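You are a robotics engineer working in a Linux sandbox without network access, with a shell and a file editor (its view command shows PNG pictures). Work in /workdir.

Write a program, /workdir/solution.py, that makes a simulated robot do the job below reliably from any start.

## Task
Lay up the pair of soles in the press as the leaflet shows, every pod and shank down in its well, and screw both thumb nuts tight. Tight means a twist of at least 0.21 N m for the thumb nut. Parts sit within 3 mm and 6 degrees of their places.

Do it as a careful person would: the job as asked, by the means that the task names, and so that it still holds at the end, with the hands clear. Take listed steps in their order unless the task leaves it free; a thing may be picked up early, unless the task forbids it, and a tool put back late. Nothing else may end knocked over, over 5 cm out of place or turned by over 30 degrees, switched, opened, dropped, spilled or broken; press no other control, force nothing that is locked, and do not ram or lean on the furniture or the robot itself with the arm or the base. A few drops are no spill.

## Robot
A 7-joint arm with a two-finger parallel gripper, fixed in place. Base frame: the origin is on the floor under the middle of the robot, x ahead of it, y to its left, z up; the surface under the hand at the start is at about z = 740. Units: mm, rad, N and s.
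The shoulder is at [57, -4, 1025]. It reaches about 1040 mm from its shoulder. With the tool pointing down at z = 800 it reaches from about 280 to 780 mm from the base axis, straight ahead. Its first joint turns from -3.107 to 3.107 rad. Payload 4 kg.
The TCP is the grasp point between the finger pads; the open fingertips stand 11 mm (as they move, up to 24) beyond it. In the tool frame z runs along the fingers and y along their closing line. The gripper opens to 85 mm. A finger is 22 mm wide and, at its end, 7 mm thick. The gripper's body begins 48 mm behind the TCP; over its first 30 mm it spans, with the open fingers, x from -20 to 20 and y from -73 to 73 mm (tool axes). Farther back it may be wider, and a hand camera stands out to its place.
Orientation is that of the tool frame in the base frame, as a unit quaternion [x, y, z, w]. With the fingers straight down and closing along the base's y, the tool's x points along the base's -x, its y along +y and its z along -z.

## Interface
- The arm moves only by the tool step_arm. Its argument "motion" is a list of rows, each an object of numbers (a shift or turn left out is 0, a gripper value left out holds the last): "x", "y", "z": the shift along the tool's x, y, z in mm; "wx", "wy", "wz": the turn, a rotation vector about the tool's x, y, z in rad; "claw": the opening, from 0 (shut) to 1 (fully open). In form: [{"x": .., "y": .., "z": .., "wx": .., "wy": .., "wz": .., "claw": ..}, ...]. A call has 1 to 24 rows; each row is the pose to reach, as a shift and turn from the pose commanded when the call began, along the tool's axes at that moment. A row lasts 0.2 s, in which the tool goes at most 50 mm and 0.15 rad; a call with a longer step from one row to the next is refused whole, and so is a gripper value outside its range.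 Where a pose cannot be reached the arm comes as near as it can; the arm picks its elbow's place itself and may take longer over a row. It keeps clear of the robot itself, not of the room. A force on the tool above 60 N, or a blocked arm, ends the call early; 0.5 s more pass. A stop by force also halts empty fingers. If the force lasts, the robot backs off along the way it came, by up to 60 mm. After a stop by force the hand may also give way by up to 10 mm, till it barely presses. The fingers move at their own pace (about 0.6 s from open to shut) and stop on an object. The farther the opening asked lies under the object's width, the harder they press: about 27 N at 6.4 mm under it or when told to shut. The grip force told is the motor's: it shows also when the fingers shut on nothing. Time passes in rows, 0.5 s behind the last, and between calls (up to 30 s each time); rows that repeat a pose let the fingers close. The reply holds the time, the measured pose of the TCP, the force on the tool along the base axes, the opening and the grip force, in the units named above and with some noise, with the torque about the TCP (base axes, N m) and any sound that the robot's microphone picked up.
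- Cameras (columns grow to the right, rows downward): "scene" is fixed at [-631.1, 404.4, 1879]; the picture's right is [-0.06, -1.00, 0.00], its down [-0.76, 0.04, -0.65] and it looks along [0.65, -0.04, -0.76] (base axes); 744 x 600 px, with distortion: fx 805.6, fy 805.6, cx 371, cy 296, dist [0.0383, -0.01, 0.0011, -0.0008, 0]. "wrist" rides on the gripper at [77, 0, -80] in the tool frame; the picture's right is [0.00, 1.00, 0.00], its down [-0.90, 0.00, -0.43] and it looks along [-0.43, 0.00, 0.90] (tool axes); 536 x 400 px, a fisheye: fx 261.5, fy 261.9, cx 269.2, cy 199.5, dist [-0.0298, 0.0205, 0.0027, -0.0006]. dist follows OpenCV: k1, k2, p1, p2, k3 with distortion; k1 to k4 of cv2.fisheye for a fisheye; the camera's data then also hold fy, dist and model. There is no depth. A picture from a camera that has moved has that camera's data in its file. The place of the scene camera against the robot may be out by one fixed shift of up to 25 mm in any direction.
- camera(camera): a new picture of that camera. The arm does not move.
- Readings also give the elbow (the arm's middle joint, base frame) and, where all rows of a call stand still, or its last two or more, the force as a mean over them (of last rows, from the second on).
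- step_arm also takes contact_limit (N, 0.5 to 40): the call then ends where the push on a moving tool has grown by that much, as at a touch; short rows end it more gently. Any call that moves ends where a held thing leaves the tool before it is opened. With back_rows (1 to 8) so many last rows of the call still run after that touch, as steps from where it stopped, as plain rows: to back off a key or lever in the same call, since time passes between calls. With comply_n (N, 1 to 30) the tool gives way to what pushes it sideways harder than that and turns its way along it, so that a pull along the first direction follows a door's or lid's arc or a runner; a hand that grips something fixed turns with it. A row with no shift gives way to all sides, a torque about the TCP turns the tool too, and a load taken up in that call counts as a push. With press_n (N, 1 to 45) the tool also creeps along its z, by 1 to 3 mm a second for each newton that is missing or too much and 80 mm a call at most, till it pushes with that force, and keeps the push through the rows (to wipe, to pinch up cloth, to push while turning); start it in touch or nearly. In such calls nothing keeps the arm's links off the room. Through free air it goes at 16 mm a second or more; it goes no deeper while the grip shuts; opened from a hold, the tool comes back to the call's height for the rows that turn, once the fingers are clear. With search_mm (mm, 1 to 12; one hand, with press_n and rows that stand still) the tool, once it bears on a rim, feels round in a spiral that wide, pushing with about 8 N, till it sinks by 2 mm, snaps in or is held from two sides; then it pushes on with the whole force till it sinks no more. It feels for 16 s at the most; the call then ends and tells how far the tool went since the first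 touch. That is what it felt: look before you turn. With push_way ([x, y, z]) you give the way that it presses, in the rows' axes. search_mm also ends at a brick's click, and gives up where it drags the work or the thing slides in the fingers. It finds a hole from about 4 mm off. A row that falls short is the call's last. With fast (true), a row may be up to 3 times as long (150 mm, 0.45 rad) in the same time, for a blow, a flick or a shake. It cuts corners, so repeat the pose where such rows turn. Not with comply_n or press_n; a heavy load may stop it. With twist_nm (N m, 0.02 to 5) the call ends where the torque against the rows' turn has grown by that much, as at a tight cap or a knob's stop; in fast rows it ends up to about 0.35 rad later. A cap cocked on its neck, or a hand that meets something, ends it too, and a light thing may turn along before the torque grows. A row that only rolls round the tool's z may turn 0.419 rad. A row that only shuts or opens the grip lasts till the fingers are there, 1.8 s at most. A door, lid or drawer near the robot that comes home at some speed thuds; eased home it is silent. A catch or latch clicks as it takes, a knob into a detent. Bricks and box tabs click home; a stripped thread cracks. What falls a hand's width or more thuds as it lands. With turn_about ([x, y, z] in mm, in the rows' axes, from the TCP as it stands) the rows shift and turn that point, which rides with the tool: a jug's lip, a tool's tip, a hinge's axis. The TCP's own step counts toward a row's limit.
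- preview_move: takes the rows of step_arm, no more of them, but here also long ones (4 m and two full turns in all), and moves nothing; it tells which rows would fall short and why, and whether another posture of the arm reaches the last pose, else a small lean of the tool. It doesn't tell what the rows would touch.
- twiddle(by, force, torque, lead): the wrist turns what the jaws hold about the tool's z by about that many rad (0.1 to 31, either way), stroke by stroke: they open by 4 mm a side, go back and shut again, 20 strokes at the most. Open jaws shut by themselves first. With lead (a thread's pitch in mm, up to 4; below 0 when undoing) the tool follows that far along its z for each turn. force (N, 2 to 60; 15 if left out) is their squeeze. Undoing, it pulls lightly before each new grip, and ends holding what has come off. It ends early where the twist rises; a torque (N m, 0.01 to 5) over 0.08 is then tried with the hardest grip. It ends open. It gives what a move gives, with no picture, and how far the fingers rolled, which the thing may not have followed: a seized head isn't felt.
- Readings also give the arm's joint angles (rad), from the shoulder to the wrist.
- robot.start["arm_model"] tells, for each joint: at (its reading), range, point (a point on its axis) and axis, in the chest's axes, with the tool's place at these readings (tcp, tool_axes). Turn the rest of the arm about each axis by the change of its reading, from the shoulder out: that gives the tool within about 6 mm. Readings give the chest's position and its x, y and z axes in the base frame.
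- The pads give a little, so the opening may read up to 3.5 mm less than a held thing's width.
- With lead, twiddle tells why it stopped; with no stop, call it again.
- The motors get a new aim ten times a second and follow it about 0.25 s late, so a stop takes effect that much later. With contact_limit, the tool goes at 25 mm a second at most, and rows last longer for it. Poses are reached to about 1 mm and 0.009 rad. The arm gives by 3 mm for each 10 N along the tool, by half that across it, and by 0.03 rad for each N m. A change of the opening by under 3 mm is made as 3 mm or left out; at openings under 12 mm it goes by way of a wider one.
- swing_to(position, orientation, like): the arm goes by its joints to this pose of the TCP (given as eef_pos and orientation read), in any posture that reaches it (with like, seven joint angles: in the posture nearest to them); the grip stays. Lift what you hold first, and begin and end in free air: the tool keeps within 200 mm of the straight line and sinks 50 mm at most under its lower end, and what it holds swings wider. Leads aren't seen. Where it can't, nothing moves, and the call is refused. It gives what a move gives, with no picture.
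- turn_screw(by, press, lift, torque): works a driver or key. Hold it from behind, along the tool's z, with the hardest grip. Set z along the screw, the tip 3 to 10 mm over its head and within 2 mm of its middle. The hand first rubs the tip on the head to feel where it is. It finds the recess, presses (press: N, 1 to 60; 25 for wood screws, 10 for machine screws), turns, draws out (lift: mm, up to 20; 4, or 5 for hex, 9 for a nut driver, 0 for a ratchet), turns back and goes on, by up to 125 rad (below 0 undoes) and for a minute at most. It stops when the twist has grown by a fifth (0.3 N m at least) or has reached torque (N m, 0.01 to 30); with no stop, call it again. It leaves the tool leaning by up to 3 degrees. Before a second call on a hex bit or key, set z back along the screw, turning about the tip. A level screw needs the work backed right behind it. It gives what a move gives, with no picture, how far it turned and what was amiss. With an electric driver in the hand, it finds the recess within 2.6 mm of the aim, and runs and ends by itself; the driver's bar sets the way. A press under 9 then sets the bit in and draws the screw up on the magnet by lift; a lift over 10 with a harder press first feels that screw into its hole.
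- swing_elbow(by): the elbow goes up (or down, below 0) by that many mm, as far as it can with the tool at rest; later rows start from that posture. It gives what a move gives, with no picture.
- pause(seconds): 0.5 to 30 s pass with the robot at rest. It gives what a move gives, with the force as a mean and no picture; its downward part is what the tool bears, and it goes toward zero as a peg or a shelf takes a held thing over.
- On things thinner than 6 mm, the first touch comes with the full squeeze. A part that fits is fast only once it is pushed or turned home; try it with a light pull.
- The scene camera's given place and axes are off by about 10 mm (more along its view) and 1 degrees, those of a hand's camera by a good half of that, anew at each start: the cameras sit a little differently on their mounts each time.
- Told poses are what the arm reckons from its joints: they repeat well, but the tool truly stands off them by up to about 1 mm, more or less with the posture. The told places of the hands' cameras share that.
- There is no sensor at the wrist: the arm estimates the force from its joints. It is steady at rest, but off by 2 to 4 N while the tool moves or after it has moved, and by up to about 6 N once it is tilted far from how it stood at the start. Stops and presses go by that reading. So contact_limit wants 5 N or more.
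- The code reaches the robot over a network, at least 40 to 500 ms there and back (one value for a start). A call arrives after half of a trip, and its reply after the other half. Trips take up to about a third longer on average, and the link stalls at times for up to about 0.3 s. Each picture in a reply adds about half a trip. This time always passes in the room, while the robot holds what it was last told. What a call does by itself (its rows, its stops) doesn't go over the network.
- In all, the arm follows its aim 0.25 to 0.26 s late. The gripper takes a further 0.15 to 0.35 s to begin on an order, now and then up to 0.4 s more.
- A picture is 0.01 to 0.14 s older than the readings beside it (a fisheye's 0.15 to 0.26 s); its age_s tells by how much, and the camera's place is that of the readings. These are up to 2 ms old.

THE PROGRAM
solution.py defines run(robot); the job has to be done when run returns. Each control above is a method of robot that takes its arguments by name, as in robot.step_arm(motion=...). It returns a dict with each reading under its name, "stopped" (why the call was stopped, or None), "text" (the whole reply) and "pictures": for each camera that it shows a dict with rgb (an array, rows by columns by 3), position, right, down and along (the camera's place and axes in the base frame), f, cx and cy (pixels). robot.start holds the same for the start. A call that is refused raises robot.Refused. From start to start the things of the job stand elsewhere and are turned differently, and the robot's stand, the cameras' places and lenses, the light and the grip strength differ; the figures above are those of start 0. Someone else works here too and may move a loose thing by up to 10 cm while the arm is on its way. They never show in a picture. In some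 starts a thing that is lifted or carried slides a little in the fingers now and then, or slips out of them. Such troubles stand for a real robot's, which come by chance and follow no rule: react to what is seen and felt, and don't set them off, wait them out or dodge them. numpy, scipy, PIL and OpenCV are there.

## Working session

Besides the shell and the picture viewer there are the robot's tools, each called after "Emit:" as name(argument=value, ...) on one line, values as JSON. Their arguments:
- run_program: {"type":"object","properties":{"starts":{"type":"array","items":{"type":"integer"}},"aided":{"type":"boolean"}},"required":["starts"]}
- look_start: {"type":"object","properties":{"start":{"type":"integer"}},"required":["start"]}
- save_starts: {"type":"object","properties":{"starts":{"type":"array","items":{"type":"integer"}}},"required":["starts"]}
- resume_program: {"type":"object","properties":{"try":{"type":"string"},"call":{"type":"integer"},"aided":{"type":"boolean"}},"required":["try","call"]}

Start 0 reads:
clock: 0.0
eef_pos: [465.1, 66.4, 1086.1]
orientation: [0.0, 1.0, 0.0, 0.001]
contact_force: [0.0, 0.0, 0.0]
torque: [0.0, 0.0, 0.0]
finger_gap: 85.1
gripper_force: 0.1
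joint angles: [-0.621, 0.494, -1.269, 1.431, 0.469, 1.552, 2.522]
elbow: [211.8, -121.1, 1398.0]
chest position: [0.1, 0.0, 1024.8]
chest axes: [[1.0, 0.0, 0.0], [0.0, 1.0, 0.0], [0.0, 0.0, 1.0]]
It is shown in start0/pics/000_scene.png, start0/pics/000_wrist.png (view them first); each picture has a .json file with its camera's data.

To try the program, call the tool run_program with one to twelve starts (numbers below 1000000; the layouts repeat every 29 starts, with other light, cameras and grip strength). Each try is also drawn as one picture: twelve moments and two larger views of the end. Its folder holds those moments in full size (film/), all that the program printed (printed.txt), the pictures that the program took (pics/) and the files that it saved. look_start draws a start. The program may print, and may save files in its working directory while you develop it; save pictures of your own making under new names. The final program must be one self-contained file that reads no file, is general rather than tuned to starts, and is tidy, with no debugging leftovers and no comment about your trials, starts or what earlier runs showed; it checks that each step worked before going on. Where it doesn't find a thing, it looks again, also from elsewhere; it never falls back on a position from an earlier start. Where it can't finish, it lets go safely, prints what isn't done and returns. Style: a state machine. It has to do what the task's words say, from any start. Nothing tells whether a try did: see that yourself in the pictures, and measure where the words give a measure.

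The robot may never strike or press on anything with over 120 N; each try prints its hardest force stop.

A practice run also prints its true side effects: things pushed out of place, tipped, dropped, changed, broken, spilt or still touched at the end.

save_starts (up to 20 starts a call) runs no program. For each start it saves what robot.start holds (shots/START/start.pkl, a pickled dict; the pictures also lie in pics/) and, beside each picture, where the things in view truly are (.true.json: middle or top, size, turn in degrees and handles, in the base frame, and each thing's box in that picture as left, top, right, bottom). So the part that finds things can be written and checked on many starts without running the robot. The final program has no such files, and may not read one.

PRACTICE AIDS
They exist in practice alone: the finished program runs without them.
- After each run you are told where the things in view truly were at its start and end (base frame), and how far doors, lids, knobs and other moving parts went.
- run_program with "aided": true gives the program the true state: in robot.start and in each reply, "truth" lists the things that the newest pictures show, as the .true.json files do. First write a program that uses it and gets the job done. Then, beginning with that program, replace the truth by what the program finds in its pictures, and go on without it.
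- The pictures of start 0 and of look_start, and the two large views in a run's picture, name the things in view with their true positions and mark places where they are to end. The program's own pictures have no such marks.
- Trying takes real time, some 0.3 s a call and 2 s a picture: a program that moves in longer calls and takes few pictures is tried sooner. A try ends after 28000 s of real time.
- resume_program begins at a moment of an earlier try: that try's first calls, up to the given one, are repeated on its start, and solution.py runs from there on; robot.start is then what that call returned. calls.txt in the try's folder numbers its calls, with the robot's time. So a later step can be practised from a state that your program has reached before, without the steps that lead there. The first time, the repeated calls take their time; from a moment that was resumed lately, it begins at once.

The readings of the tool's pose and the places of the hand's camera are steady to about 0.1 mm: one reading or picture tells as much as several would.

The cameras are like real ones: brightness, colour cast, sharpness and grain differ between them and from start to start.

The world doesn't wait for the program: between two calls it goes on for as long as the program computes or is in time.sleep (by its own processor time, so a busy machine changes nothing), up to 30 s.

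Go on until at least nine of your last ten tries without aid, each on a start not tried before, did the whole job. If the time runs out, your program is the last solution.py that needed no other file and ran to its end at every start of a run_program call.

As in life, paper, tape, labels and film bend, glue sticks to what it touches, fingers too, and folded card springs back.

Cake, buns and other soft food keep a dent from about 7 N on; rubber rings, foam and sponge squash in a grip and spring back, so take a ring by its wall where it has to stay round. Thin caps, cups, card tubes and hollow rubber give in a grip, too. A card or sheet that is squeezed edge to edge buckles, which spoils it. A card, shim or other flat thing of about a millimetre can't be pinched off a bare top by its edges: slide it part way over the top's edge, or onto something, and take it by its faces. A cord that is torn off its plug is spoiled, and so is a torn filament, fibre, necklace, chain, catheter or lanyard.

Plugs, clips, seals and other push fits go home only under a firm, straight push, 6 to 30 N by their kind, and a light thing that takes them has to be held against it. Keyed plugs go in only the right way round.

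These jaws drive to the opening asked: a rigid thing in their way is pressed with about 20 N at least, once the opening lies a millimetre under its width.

```bash
cd /workdir && ls -laR . | head -50 && cat start0/pics/*.json
```

```text
.:
total 16
drwxr-xr-x  4 agent agent 4096 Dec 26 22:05 .
drwxr-xr-x 22 root  root  4096 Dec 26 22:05 ..
drwxr-xr-x  2 agent agent 4096 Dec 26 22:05 pics
drwxr-xr-x  3 agent agent 4096 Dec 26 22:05 start0

./pics:
total 8
drwxr-xr-x 2 agent agent 4096 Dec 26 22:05 .
drwxr-xr-x 4 agent agent 4096 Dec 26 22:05 ..

./start0:
total 12
drwxr-xr-x 3 agent agent 4096 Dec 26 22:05 .
drwxr-xr-x 4 agent agent 4096 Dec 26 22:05 ..
drwxr-xr-x 2 agent agent 4096 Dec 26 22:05 pics

./start0/pics:
total 1000
drwxr-xr-x 2 agent agent   4096 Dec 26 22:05 .
drwxr-xr-x 3 agent agent   4096 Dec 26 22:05 ..
-rw-r--r-- 1 agent agent    273 Jan  1  1970 000_scene.json
-rw-r--r-- 1 agent agent 675415 Jan  1  1970 000_scene.png
-rw-r--r-- 1 agent agent    271 Jan  1  1970 000_wrist.json
-rw-r--r-- 1 agent agent 329706 Jan  1  1970 000_wrist.png
{"position": [-631.1, 404.4, 1879.0], "right": [-0.0575, -0.9983, 0.0], "down": [-0.762, 0.0439, -0.6461], "along": [0.645, -0.0371, -0.7633], "f": 805.6, "cx": 371.0, "cy": 296.0, "fy": 805.6, "dist": [0.0383, -0.01, 0.0011, -0.0008, 0], "model": "radial", "age_s": 0.076}{"position": [388.5, 65.8, 1166.1], "right": [-0.0002, 1.0, -0.0014], "down": [0.9022, 0.0008, 0.4314], "along": [0.4314, -0.0012, -0.9022], "f": 261.5, "cx": 269.2, "cy": 199.5, "fy": 261.9, "dist": [-0.0298, 0.0205, 0.0027, -0.0006], "model": "fisheye", "age_s": 0.214}
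```

View /workdir/start0/pics/000_scene.png

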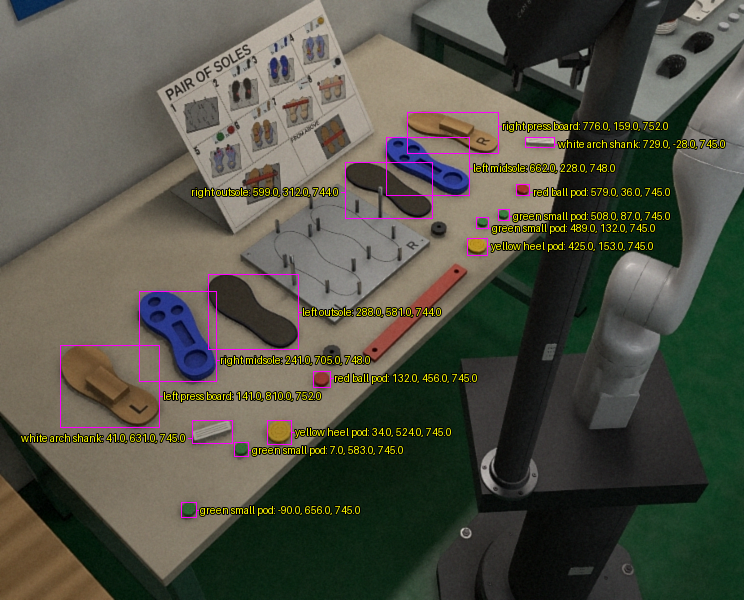

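View /workdir/start0/pics/000_wrist.png

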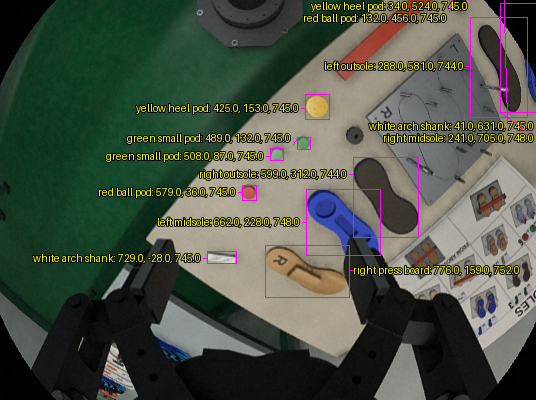

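Emit:
save_starts(starts=[0,1,2,3,4,5,6,7,8,9,10,11,12,13,14,15,16,17,18,19])

```text
shots/0: start.pkl, pics/000_scene.true.json, pics/000_wrist.true.json
shots/1: start.pkl, pics/000_scene.true.json, pics/000_wrist.true.json
shots/2: start.pkl, pics/000_scene.true.json, pics/000_wrist.true.json
shots/3: start.pkl, pics/000_scene.true.json, pics/000_wrist.true.json
shots/4: start.pkl, pics/000_scene.true.json, pics/000_wrist.true.json
shots/5: start.pkl, pics/000_scene.true.json, pics/000_wrist.true.json
shots/6: start.pkl, pics/000_scene.true.json, pics/000_wrist.true.json
shots/7: start.pkl, pics/000_scene.true.json, pics/000_wrist.true.json
shots/8: start.pkl, pics/000_scene.true.json, pics/000_wrist.true.json
shots/9: start.pkl, pics/000_scene.true.json, pics/000_wrist.true.json
shots/10: start.pkl, pics/000_scene.true.json, pics/000_wrist.true.json
shots/11: start.pkl, pics/000_scene.true.json, pics/000_wrist.true.json
shots/12: start.pkl, pics/000_scene.true.json, pics/000_wrist.true.json
shots/13: start.pkl, pics/000_scene.true.json, pics/000_wrist.true.json
shots/14: start.pkl, pics/000_scene.true.json, pics/000_wrist.true.json
shots/15: start.pkl, pics/000_scene.true.json, pics/000_wrist.true.json
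shots/16: start.pkl, pics/000_scene.true.json, pics/000_wrist.true.json
shots/17: start.pkl, pics/000_scene.true.json, pics/000_wrist.true.json
shots/18: start.pkl, pics/000_scene.true.json, pics/000_wrist.true.json
shots/19: start.pkl, pics/000_scene.true.json, pics/000_wrist.true.json
```

```bash
cd /workdir && ls -R shots | head -30; nproc; free -g; python3 -c "import cv2, numpy, scipy; print(cv2.__version__, numpy.__version__, scipy.__version__)"; python3 --version; pip list 2>/dev/null
```

```text
shots:
0
1
10
11
12
13
14
15
16
17
18
19
2
3
4
5
6
7
8
9

shots/0:
pics
start.pkl

shots/0/pics:
000_scene.json
000_scene.png
000_scene.true.json
2
               total        used        free      shared  buff/cache   available
Mem:               3           0           3           0           0           3
Swap:              0           0           0
4.12.0 2.3.5 1.16.1
Python 3.13.15
```

```bash
cd /workdir && cat shots/0/pics/000_scene.true.json; echo; cat shots/0/pics/000_wrist.true.json; echo; python3 -c "
import pickle
d=pickle.load(open('shots/0/start.pkl','rb'))
for k,v in d.items():
    if k=='pictures':
        for c,p in v.items():
            print(c,{a:(b.shape if hasattr(b,'shape') else b) for a,b in p.items()})
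    else: print(k,repr(v))
"; python3 -c "import PIL; print(PIL.__version__)"; python3 -c "import matplotlib"; python3 -c "import torch"; python3 -c "import sklearn"; which gcc g++
```

```text
{"time_s": 0.0, "things": [{"name": "left outsole", "centre": [288.0, 581.0, 744.0], "size": [78.0, 214.0, 8.0], "yaw": -45.0, "tilt": 0, "foot_top_z": [740.0, 748.0], "box": [208, 274, 298, 349]}, {"name": "left midsole", "centre": [662.0, 228.0, 748.0], "size": [78.0, 214.0, 17.0], "yaw": -45.0, "tilt": 0, "foot_top_z": [740.0, 757.0], "box": [386, 137, 469, 195]}, {"name": "left press board", "centre": [141.0, 810.0, 752.0], "size": [78.0, 214.0, 25.0], "yaw": -40.0, "tilt": 0, "foot_top_z": [740.0, 765.0], "box": [60, 345, 159, 427]}, {"name": "yellow heel pod", "centre": [34.0, 524.0, 745.0], "size": [38.0, 38.0, 10.0], "yaw": -134.0, "tilt": 0, "foot_top_z": [740.0, 750.0], "box": [267, 420, 291, 444]}, {"name": "red ball pod", "centre": [132.0, 456.0, 745.0], "size": [26.0, 26.0, 10.0], "yaw": 34.0, "tilt": 0, "foot_top_z": [740.0, 750.0], "box": [313, 371, 330, 387]}, {"name": "green small pod", "centre": [-90.0, 656.0, 745.0], "size": [21.0, 21.0, 10.0], "yaw": 18.0, "tilt": 0, "foot_top_z": [740.0, 750.0], "box": [181, 502, 196, 517]}, {"name": "green small pod", "centre": [7.0, 583.0, 745.0], "size": [21.0, 21.0, 10.0], "yaw": -65.0, "tilt": 0, "foot_top_z": [740.0, 750.0], "box": [234, 442, 248, 456]}, {"name": "white arch shank", "centre": [41.0, 631.0, 745.0], "size": [18.0, 60.0, 10.0], "yaw": -162.0, "tilt": 0, "foot_top_z": [740.0, 750.0], "box": [192, 420, 232, 443]}, {"name": "right outsole", "centre": [599.0, 312.0, 744.0], "size": [78.0, 214.0, 8.0], "yaw": -47.0, "tilt": 0, "foot_top_z": [740.0, 748.0], "box": [345, 162, 432, 218]}, {"name": "right midsole",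 "centre": [241.0, 705.0, 748.0], "size": [78.0, 214.0, 17.0], "yaw": -60.0, "tilt": 0, "foot_top_z": [740.0, 757.0], "box": [139, 291, 216, 381]}, {"name": "right press board", "centre": [776.0, 159.0, 752.0], "size": [78.0, 214.0, 25.0], "yaw": -35.0, "tilt": 0, "foot_top_z": [740.0, 765.0], "box": [407, 112, 498, 153]}, {"name": "yellow heel pod", "centre": [425.0, 153.0, 745.0], "size": [38.0, 38.0, 10.0], "yaw": 95.0, "tilt": 0, "foot_top_z": [740.0, 750.0], "box": [467, 238, 487, 255]}, {"name": "red ball pod", "centre": [579.0, 36.0, 745.0], "size": [26.0, 26.0, 10.0], "yaw": -38.0, "tilt": 0, "foot_top_z": [740.0, 750.0], "box": [516, 184, 529, 195]}, {"name": "green small pod", "centre": [489.0, 132.0, 745.0], "size": [21.0, 21.0, 10.0], "yaw": 27.0, "tilt": 0, "foot_top_z": [740.0, 750.0], "box": [476, 217, 488, 228]}, {"name": "green small pod", "centre": [508.0, 87.0, 745.0], "size": [21.0, 21.0, 10.0], "yaw": -53.0, "tilt": 0, "foot_top_z": [740.0, 750.0], "box": [498, 209, 509, 220]}, {"name": "white arch shank", "centre": [729.0, -28.0, 745.0], "size": [18.0, 60.0, 10.0], "yaw": -9.0, "tilt": 0, "foot_top_z": [740.0, 750.0], "box": [525, 137, 554, 147]}]}
{"time_s": 0.0, "things": [{"name": "left outsole", "centre": [288.0, 581.0, 744.0], "size": [78.0, 214.0, 8.0], "yaw": -45.0, "tilt": 0, "foot_top_z": [740.0, 748.0], "box": [470, 17, 527, 117]}, {"name": "left midsole", "centre": [662.0, 228.0, 748.0], "size": [78.0, 214.0, 17.0], "yaw": -45.0, "tilt": 0, "foot_top_z": [740.0, 757.0], "box": [306, 189, 380, 255]}, {"name": "left press board", "centre": [141.0, 810.0, 752.0], "size": [78.0, 214.0, 25.0], "yaw": -40.0, "tilt": 0, "foot_top_z": [740.0, 765.0]}, {"name": "yellow heel pod", "centre": [34.0, 524.0, 745.0], "size": [38.0, 38.0, 10.0], "yaw": -134.0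, "tilt": 0, "foot_top_z": [740.0, 750.0], "box": [474, -50, 498, -30]}, {"name": "red ball pod", "centre": [132.0, 456.0, 745.0], "size": [26.0, 26.0, 10.0], "yaw": 34.0, "tilt": 0, "foot_top_z": [740.0, 750.0], "box": [453, -27, 475, -5]}, {"name": "green small pod", "centre": [-90.0, 656.0, 745.0], "size": [21.0, 21.0, 10.0], "yaw": 18.0, "tilt": 0, "foot_top_z": [740.0, 750.0]}, {"name": "green small pod", "centre": [7.0, 583.0, 745.0], "size": [21.0, 21.0, 10.0], "yaw": -65.0, "tilt": 0, "foot_top_z": [740.0, 750.0]}, {"name": "white arch shank", "centre": [41.0, 631.0, 745.0], "size": [18.0, 60.0, 10.0], "yaw": -162.0, "tilt": 0, "foot_top_z": [740.0, 750.0], "box": [503, -31, 511, -20]}, {"name": "right outsole", "centre": [599.0, 312.0, 744.0], "size": [78.0, 214.0, 8.0], "yaw": -47.0, "tilt": 0, "foot_top_z": [740.0, 748.0], "box": [353, 157, 418, 237]}, {"name": "right midsole", "centre": [241.0, 705.0, 748.0], "size": [78.0, 214.0, 17.0], "yaw": -60.0, "tilt": 0, "foot_top_z": [740.0, 757.0], "box": [500, 3, 557, 112]}, {"name": "right press board", "centre": [776.0, 159.0, 752.0], "size": [78.0, 214.0, 25.0], "yaw": -35.0, "tilt": 0, "foot_top_z": [740.0, 765.0], "box": [265, 245, 349, 297]}, {"name": "yellow heel pod", "centre": [425.0, 153.0, 745.0], "size": [38.0, 38.0, 10.0], "yaw": 95.0, "tilt": 0, "foot_top_z": [740.0, 750.0], "box": [305, 94, 329, 119]}, {"name": "red ball pod", "centre": [579.0, 36.0, 745.0], "size": [26.0, 26.0, 10.0], "yaw": -38.0, "tilt": 0, "foot_top_z": [740.0, 750.0], "box": [242, 185, 256, 200]}, {"name": "green small pod", "centre": [489.0, 132.0, 745.0], "size": [21.0, 21.0, 10.0], "yaw": 27.0, "tilt": 0, "foot_top_z": [740.0, 750.0], "box": [297, 137, 310, 149]}, {"name": "green small pod", "centre": [508.0, 87.0, 745.0], "size":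 [21.0, 21.0, 10.0], "yaw": -53.0, "tilt": 0, "foot_top_z": [740.0, 750.0], "box": [270, 148, 283, 160]}, {"name": "white arch shank", "centre": [729.0, -28.0, 745.0], "size": [18.0, 60.0, 10.0], "yaw": -9.0, "tilt": 0, "foot_top_z": [740.0, 750.0], "box": [207, 251, 236, 263]}]}
stopped None
text 'clock: 0.0\neef_pos: [465.1, 66.4, 1086.1]\norientation: [0.0, 1.0, 0.0, 0.001]\ncontact_force: [0.0, 0.0, 0.0]\ntorque: [0.0, 0.0, 0.0]\nfinger_gap: 85.1\ngripper_force: 0.1\njoint angles: [-0.621, 0.494, -1.269, 1.431, 0.469, 1.552, 2.522]\nelbow: [211.8, -121.1, 1398.0]\nchest position: [0.1, 0.0, 1024.8]\nchest axes: [[1.0, 0.0, 0.0], [0.0, 1.0, 0.0], [0.0, 0.0, 1.0]]'
clock 0.0
eef_pos [465.1, 66.4, 1086.1]
orientation [0.0, 1.0, 0.0, 0.001]
contact_force [0.0, 0.0, 0.0]
torque [0.0, 0.0, 0.0]
finger_gap 85.1
gripper_force 0.1
joint angles [-0.621, 0.494, -1.269, 1.431, 0.469, 1.552, 2.522]
elbow [211.8, -121.1, 1398.0]
chest position [0.1, 0.0, 1024.8]
chest axes [[1.0, 0.0, 0.0], [0.0, 1.0, 0.0], [0.0, 0.0, 1.0]]
scene {'position': (3,), 'right': (3,), 'down': (3,), 'along': (3,), 'f': 805.6, 'cx': 371.0, 'cy': 296.0, 'fy': 805.6, 'dist': (5,), 'model': 'radial', 'age_s': 0.076, 'rgb': (600, 744, 3)}
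wrist {'position': (3,), 'right': (3,), 'down': (3,), 'along': (3,), 'f': 261.5, 'cx': 269.2, 'cy': 199.5, 'fy': 261.9, 'dist': (4,), 'model': 'fisheye', 'age_s': 0.214, 'rgb': (400, 536, 3)}
arm_model {'at': [-0.62081, 0.49375, -1.26851, 1.43152, 0.46967, 1.55212, 2.5227], 'range': [[-3.05433, 3.05433], [-2.19911, 2.19911], [-3.05433, 3.05433], [0.03491, 2.53073], [-3.05433, 3.05433], [-2.04204, 2.04204], [-3.05433, 3.05433]], 'point': [[60.0, 0.0, -128.4], [56.9, -4.4, 0.0], [134.3, -67.6, 185.3], [212.1, -120.9, 373.4], [378.7, 4.6, 372.6], [464.9, 66.1, 370.8], [464.9, 66.3, 203.3]], 'axis': [[0.0, 0.0, 1.0], [0.5818, 0.8134, 0.0], [-0.3855, 0.2757, -0.8806], [-0.5105, 0.7312, 0.4524], [-0.8147, -0.5796, 0.0174], [-0.5797, 0.8148, -0.0002], [-0.0011, -0.0006, 1.0]], 'slides': [False, False, False, False, False, False, False], 'tcp': [465.1, 66.4, 61.3], 'tool_axes': [[-1.0, 0.0005, -0.0011], [0.0005, 1.0, 0.0006], [0.0011, 0.0006, -1.0]]}
12.3.0Traceback (most recent call last):
  File "<string>", line 1, in <module>
    import matplotlib
ModuleNotFoundError: No module named 'matplotlib'
Traceback (most recent call last):
  File "<string>", line 1, in <module>
    import torch
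ModuleNotFoundError: No module named 'torch'
Traceback (most recent call last):
  File "<string>", line 1, in <module>
    import sklearn
ModuleNotFoundError: No module named 'sklearn'
which: no gcc in (/usr/local/sbin:/usr/local/bin:/usr/sbin:/usr/bin:/sbin:/bin)
which: no g++ in (/usr/local/sbin:/usr/local/bin:/usr/sbin:/usr/bin:/sbin:/bin)
```

```bash
cd /workdir && mkdir -p tmp && python3 -c "
from PIL import Image
ims=[Image.open(f'shots/{i}/pics/000_scene.png') for i in range(20)]
print([im.size for im in ims])
for j in range(0,20,4):
    W=Image.new('RGB',(744*2,600*2))
    for k in range(4):
        W.paste(ims[j+k],((k%2)*744,(k//2)*600))
    W.save(f'tmp/scenes{j}.png')
im=ims[0].crop((150,0,390,240)).resize((1200,1200),Image.LANCZOS); im.save('tmp/leaf0.png')
"
```

```text
[(744, 600), (744, 600), (744, 600), (744, 600), (744, 600), (744, 600), (744, 600), (744, 600), (744, 600), (744, 600), (744, 600), (744, 600), (744, 600), (744, 600), (744, 600), (744, 600), (744, 600), (744, 600), (744, 600), (744, 600)]
```

View /workdir/tmp/scenes0.png

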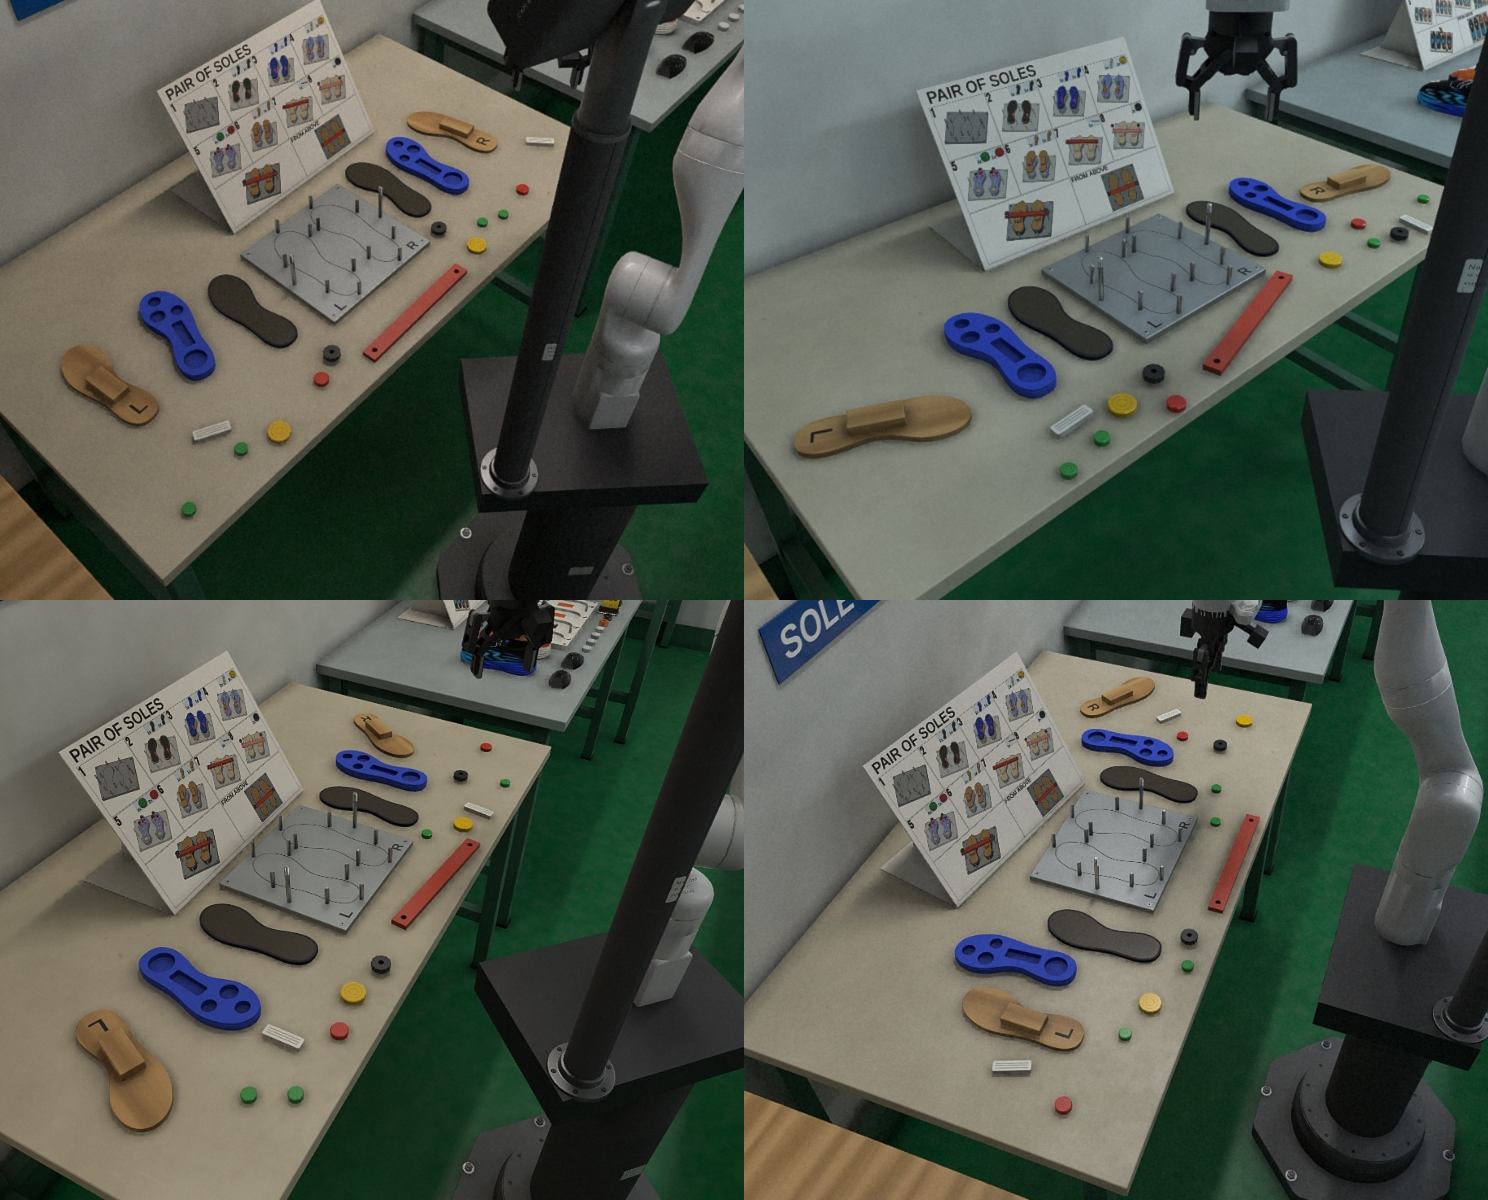

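View /workdir/tmp/leaf0.png

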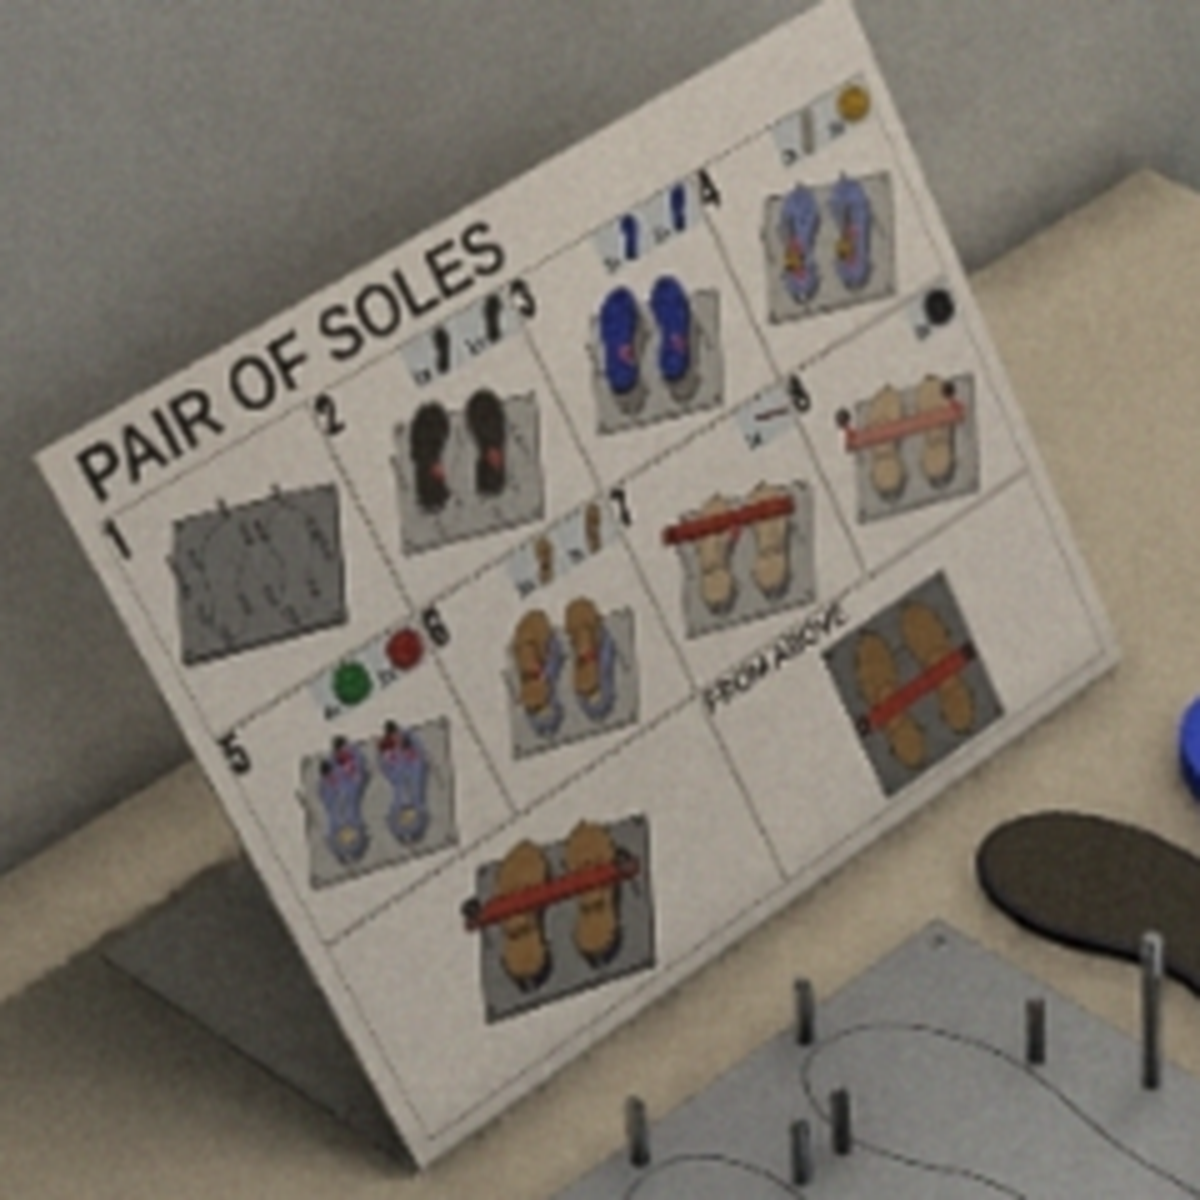

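View /workdir/tmp/scenes4.png

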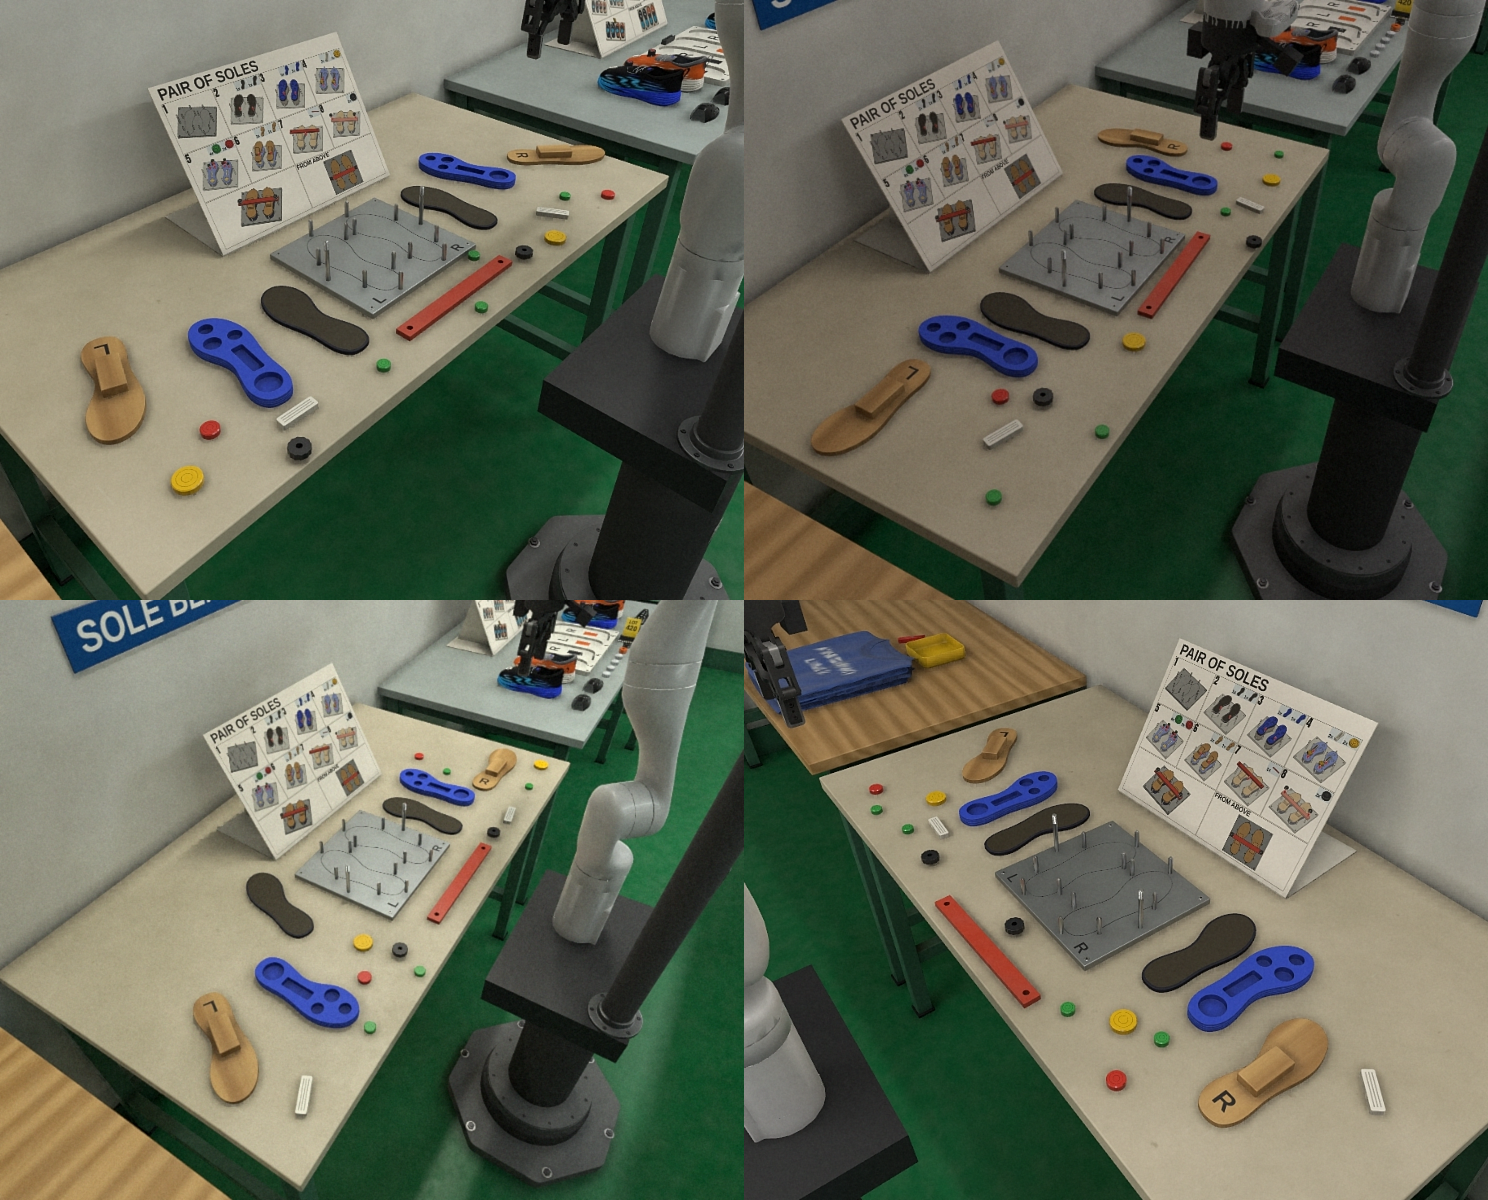

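Emit:
save_starts(starts=[20,21,22,23,24,25,26,27,28])

```text
shots/20: start.pkl, pics/000_scene.true.json, pics/000_wrist.true.json
shots/21: start.pkl, pics/000_scene.true.json, pics/000_wrist.true.json
shots/22: start.pkl, pics/000_scene.true.json, pics/000_wrist.true.json
shots/23: start.pkl, pics/000_scene.true.json, pics/000_wrist.true.json
shots/24: start.pkl, pics/000_scene.true.json, pics/000_wrist.true.json
shots/25: start.pkl, pics/000_scene.true.json, pics/000_wrist.true.json
shots/26: start.pkl, pics/000_scene.true.json, pics/000_wrist.true.json
shots/27: start.pkl, pics/000_scene.true.json, pics/000_wrist.true.json
shots/28: start.pkl, pics/000_scene.true.json, pics/000_wrist.true.json
```

```bash
cd /workdir && python3 -c "
import json,pickle,numpy as np
for i in range(29):
    t=json.load(open(f'shots/{i}/pics/000_scene.true.json'))['things']
    d=pickle.load(open(f'shots/{i}/start.pkl','rb'))
    c=np.array([x['centre'] for x in t])
    r=np.hypot(c[:,0],c[:,1]); a=np.degrees(np.arctan2(c[:,1],c[:,0]))
    print(i,len(t),'r',r.min().round(),r.max().round(),'az',a.min().round(),a.max().round(),'z',sorted(set(x['foot_top_z'][0] for x in t)),'eef',d['eef_pos'],d['orientation'],'chest',d['chest position'],'cam',np.round(d['pictures']['scene']['position']),d['pictures']['scene']['f'],d['pictures']['wrist']['f'], set(tuple(x['size']) for x in t if 'outsole' in x['name']))
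"; python3 -c "
from PIL import Image
ims=[Image.open(f'shots/{i}/pics/000_scene.png') for i in range(8,29)]
W=Image.new('RGB',(496*4,400*3))
for k in range(12): W.paste(ims[k].resize((496,400),Image.LANCZOS),((k%4)*496,(k//4)*400))
W.save('tmp/sc_a.png')
W=Image.new('RGB',(496*3,400*3))
for k in range(9): W.paste(ims[12+k].resize((496,400),Image.LANCZOS),((k%3)*496,(k//3)*400))
W.save('tmp/sc_b.png')
"
```

```text
0 16 r 452.0 822.0 az -2.0 98.0 z [740.0] eef [465.1, 66.4, 1086.1] [0.0, 1.0, 0.0, 0.001] chest [0.1, 0.0, 1024.8] cam [-631.  404. 1879.] 805.6 261.5 {(78.0, 214.0, 8.0)}
1 16 r 409.0 759.0 az -6.0 90.0 z [740.0] eef [329.1, 327.2, 1062.0] [-0.001, 1.0, 0.0, 0.0] chest [-0.1, -0.1, 1024.7] cam [-606.  431. 1452.] 767.2 261.5 {(78.0, 214.0, 8.0)}
2 16 r 451.0 889.0 az -6.0 88.0 z [740.0] eef [494.3, 61.7, 1060.0] [-0.002, 1.0, -0.002, 0.002] chest [-0.1, 0.1, 1024.8] cam [-466.  627. 1546.] 678.3 261.5 {(78.0, 214.0, 8.0)}
3 16 r 446.0 925.0 az -46.0 48.0 z [740.0] eef [501.0, -210.2, 1022.2] [0.0, 1.0, 0.0, 0.0] chest [-0.0, 0.1, 1024.9] cam [ 170. 1058. 1856.] 805.6 261.5 {(78.0, 214.0, 8.0)}
4 16 r 352.0 872.0 az -42.0 60.0 z [740.0] eef [434.0, -151.1, 1060.4] [-0.002, 1.0, -0.001, 0.0] chest [0.0, 0.0, 1024.9] cam [-122.  881. 1444.] 695.4 261.5 {(78.0, 214.0, 8.0)}
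5 16 r 397.0 907.0 az -45.0 61.0 z [740.0] eef [296.6, 231.1, 1124.4] [0.0, 1.0, 0.0, 0.0] chest [-0.0, 0.1, 1024.9] cam [ -61. 1203. 1650.] 805.6 261.5 {(78.0, 214.0, 8.0)}
6 16 r 380.0 742.0 az -59.0 61.0 z [740.0] eef [339.7, -310.2, 1093.7] [0.0, 1.0, 0.0, 0.0] chest [-0.0, -0.1, 1024.9] cam [  40.  786. 1570.] 536.7 261.5 {(78.0, 214.0, 8.0)}
7 16 r 429.0 885.0 az -33.0 55.0 z [740.0] eef [255.4, 276.0, 1110.0] [0.001, 1.0, 0.0, 0.0] chest [0.1, 0.1, 1024.6] cam [ 109. -632. 1549.] 716.2 261.5 {(78.0, 214.0, 8.0)}
8 16 r 433.0 889.0 az -2.0 92.0 z [740.0] eef [204.5, 409.1, 1028.1] [0.0, 1.0, 0.0, 0.0] chest [0.1, -0.1, 1024.7] cam [ 736. -436. 1484.] 635.8 261.5 {(78.0, 214.0, 8.0)}
9 16 r 508.0 980.0 az -2.0 81.0 z [740.0] eef [220.1, 403.7, 1055.3] [0.0, 1.0, 0.0, 0.0] chest [-0.2, 0.1, 1024.8] cam [ 916. -575. 1910.] 805.6 261.5 {(78.0, 214.0, 8.0)}
10 16 r 391.0 771.0 az -51.0 55.0 z [740.0] eef [377.0, 193.2, 1086.2] [0.0, 1.0, 0.0, 0.0] chest [0.1, -0.1, 1024.7] cam [  19. -730. 1556.] 666.7 261.5 {(78.0, 214.0, 8.0)}
11 16 r 390.0 885.0 az -33.0 60.0 z [740.0] eef [260.8, 375.5, 1061.7] [0.0, 1.0, 0.001, 0.0] chest [-0.0, -0.0, 1024.7] cam [ 232. -733. 1497.] 649.8 261.5 {(78.0, 214.0, 8.0)}
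12 16 r 447.0 903.0 az -50.0 53.0 z [740.0] eef [436.6, 323.5, 1049.1] [0.0, 1.0, 0.0, 0.0] chest [-0.1, 0.0, 1025.0] cam [  14. -663. 2101.] 767.0 261.5 {(78.0, 214.0, 8.0)}
13 16 r 399.0 1002.0 az -43.0 58.0 z [740.0] eef [437.5, 322.2, 1060.1] [0.0, 1.0, 0.0, 0.0] chest [-0.2, 0.0, 1024.7] cam [  123. -1069.  1612.] 805.6 261.5 {(78.0, 214.0, 8.0)}
14 16 r 446.0 903.0 az -43.0 48.0 z [740.0] eef [459.6, 18.6, 1111.0] [0.0, 1.0, 0.0, 0.001] chest [0.1, -0.1, 1024.9] cam [-172. 1089. 1656.] 805.6 261.5 {(78.0, 214.0, 8.0)}
15 16 r 409.0 781.0 az -10.0 99.0 z [740.0] eef [198.6, 414.3, 1061.0] [-0.001, 1.0, 0.0, 0.0] chest [0.0, -0.1, 1024.8] cam [-461.  670. 1595.] 644.5 261.5 {(78.0, 214.0, 8.0)}
16 16 r 450.0 889.0 az -45.0 47.0 z [740.0] eef [442.7, -120.4, 1043.0] [0.001, 1.0, 0.0, -0.001] chest [0.0, 0.0, 1024.7] cam [-166.  744. 1919.] 805.6 261.5 {(78.0, 214.0, 8.0)}
17 16 r 338.0 879.0 az -4.0 93.0 z [740.0] eef [448.2, 100.0, 1085.9] [0.002, 1.0, 0.001, -0.001] chest [0.0, 0.0, 1025.0] cam [-581.  402. 1546.] 701.5 261.5 {(78.0, 214.0, 8.0)}
18 16 r 384.0 915.0 az -42.0 61.0 z [740.0] eef [246.9, 409.0, 1019.7] [0.0, 1.0, 0.0, 0.0] chest [-0.1, -0.1, 1024.8] cam [   50. -1017.  1592.] 805.6 261.5 {(78.0, 214.0, 8.0)}
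19 16 r 386.0 883.0 az -48.0 50.0 z [740.0] eef [540.7, 57.2, 1015.6] [0.001, 1.0, 0.001, 0.001] chest [0.1, 0.1, 1024.8] cam [ 123. -699. 1606.] 662.4 261.5 {(78.0, 214.0, 8.0)}
20 16 r 359.0 837.0 az -41.0 54.0 z [740.0] eef [422.2, -248.7, 1062.9] [0.0, 1.0, 0.0, 0.0] chest [-0.0, -0.0, 1024.7] cam [  58.  776. 1647.] 675.8 261.5 {(78.0, 214.0, 8.0)}
21 16 r 351.0 839.0 az -53.0 61.0 z [740.0] eef [396.2, 165.0, 1105.9] [0.0, 1.0, 0.0, 0.0] chest [-0.1, -0.0, 1024.6] cam [-138.  837. 1526.] 690.4 261.5 {(78.0, 214.0, 8.0)}
22 16 r 421.0 763.0 az -51.0 59.0 z [740.0] eef [378.0, 292.5, 1016.8] [0.0, 1.0, 0.0, 0.0] chest [-0.1, 0.1, 1024.8] cam [-203.  721. 1441.] 691.0 261.5 {(78.0, 214.0, 8.0)}
23 16 r 385.0 805.0 az -40.0 52.0 z [740.0] eef [459.8, 21.5, 1065.7] [0.001, 1.0, 0.001, 0.0] chest [0.1, 0.1, 1024.9] cam [   9.  933. 1450.] 727.0 261.5 {(78.0, 214.0, 8.0)}
24 16 r 419.0 768.0 az -56.0 52.0 z [740.0] eef [517.7, 163.1, 1086.9] [0.001, 1.0, 0.001, 0.0] chest [-0.1, -0.0, 1024.7] cam [ 204. -612. 1790.] 612.9 261.5 {(78.0, 214.0, 8.0)}
25 16 r 285.0 715.0 az -52.0 62.0 z [740.0] eef [267.3, 396.6, 1070.5] [-0.001, 1.0, -0.001, 0.0] chest [-0.1, -0.2, 1024.7] cam [  52. -613. 1570.] 582.2 261.5 {(78.0, 214.0, 8.0)}
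26 16 r 369.0 762.0 az -12.0 83.0 z [740.0] eef [415.0, 333.6, 1081.6] [0.0, 1.0, 0.0, 0.0] chest [0.1, 0.0, 1024.8] cam [-266.  462. 1751.] 653.5 261.5 {(78.0, 214.0, 8.0)}
27 16 r 434.0 943.0 az -40.0 51.0 z [740.0] eef [438.6, 104.1, 1081.2] [0.0, 1.0, 0.0, 0.001] chest [0.1, 0.2, 1024.8] cam [ -69.  785. 1430.] 589.9 261.5 {(78.0, 214.0, 8.0)}
28 16 r 484.0 919.0 az -37.0 50.0 z [740.0] eef [458.8, 25.3, 1099.2] [0.0, 1.0, -0.001, 0.0] chest [0.2, 0.0, 1024.9] cam [  42.  850. 1516.] 687.0 261.5 {(78.0, 214.0, 8.0)}
```

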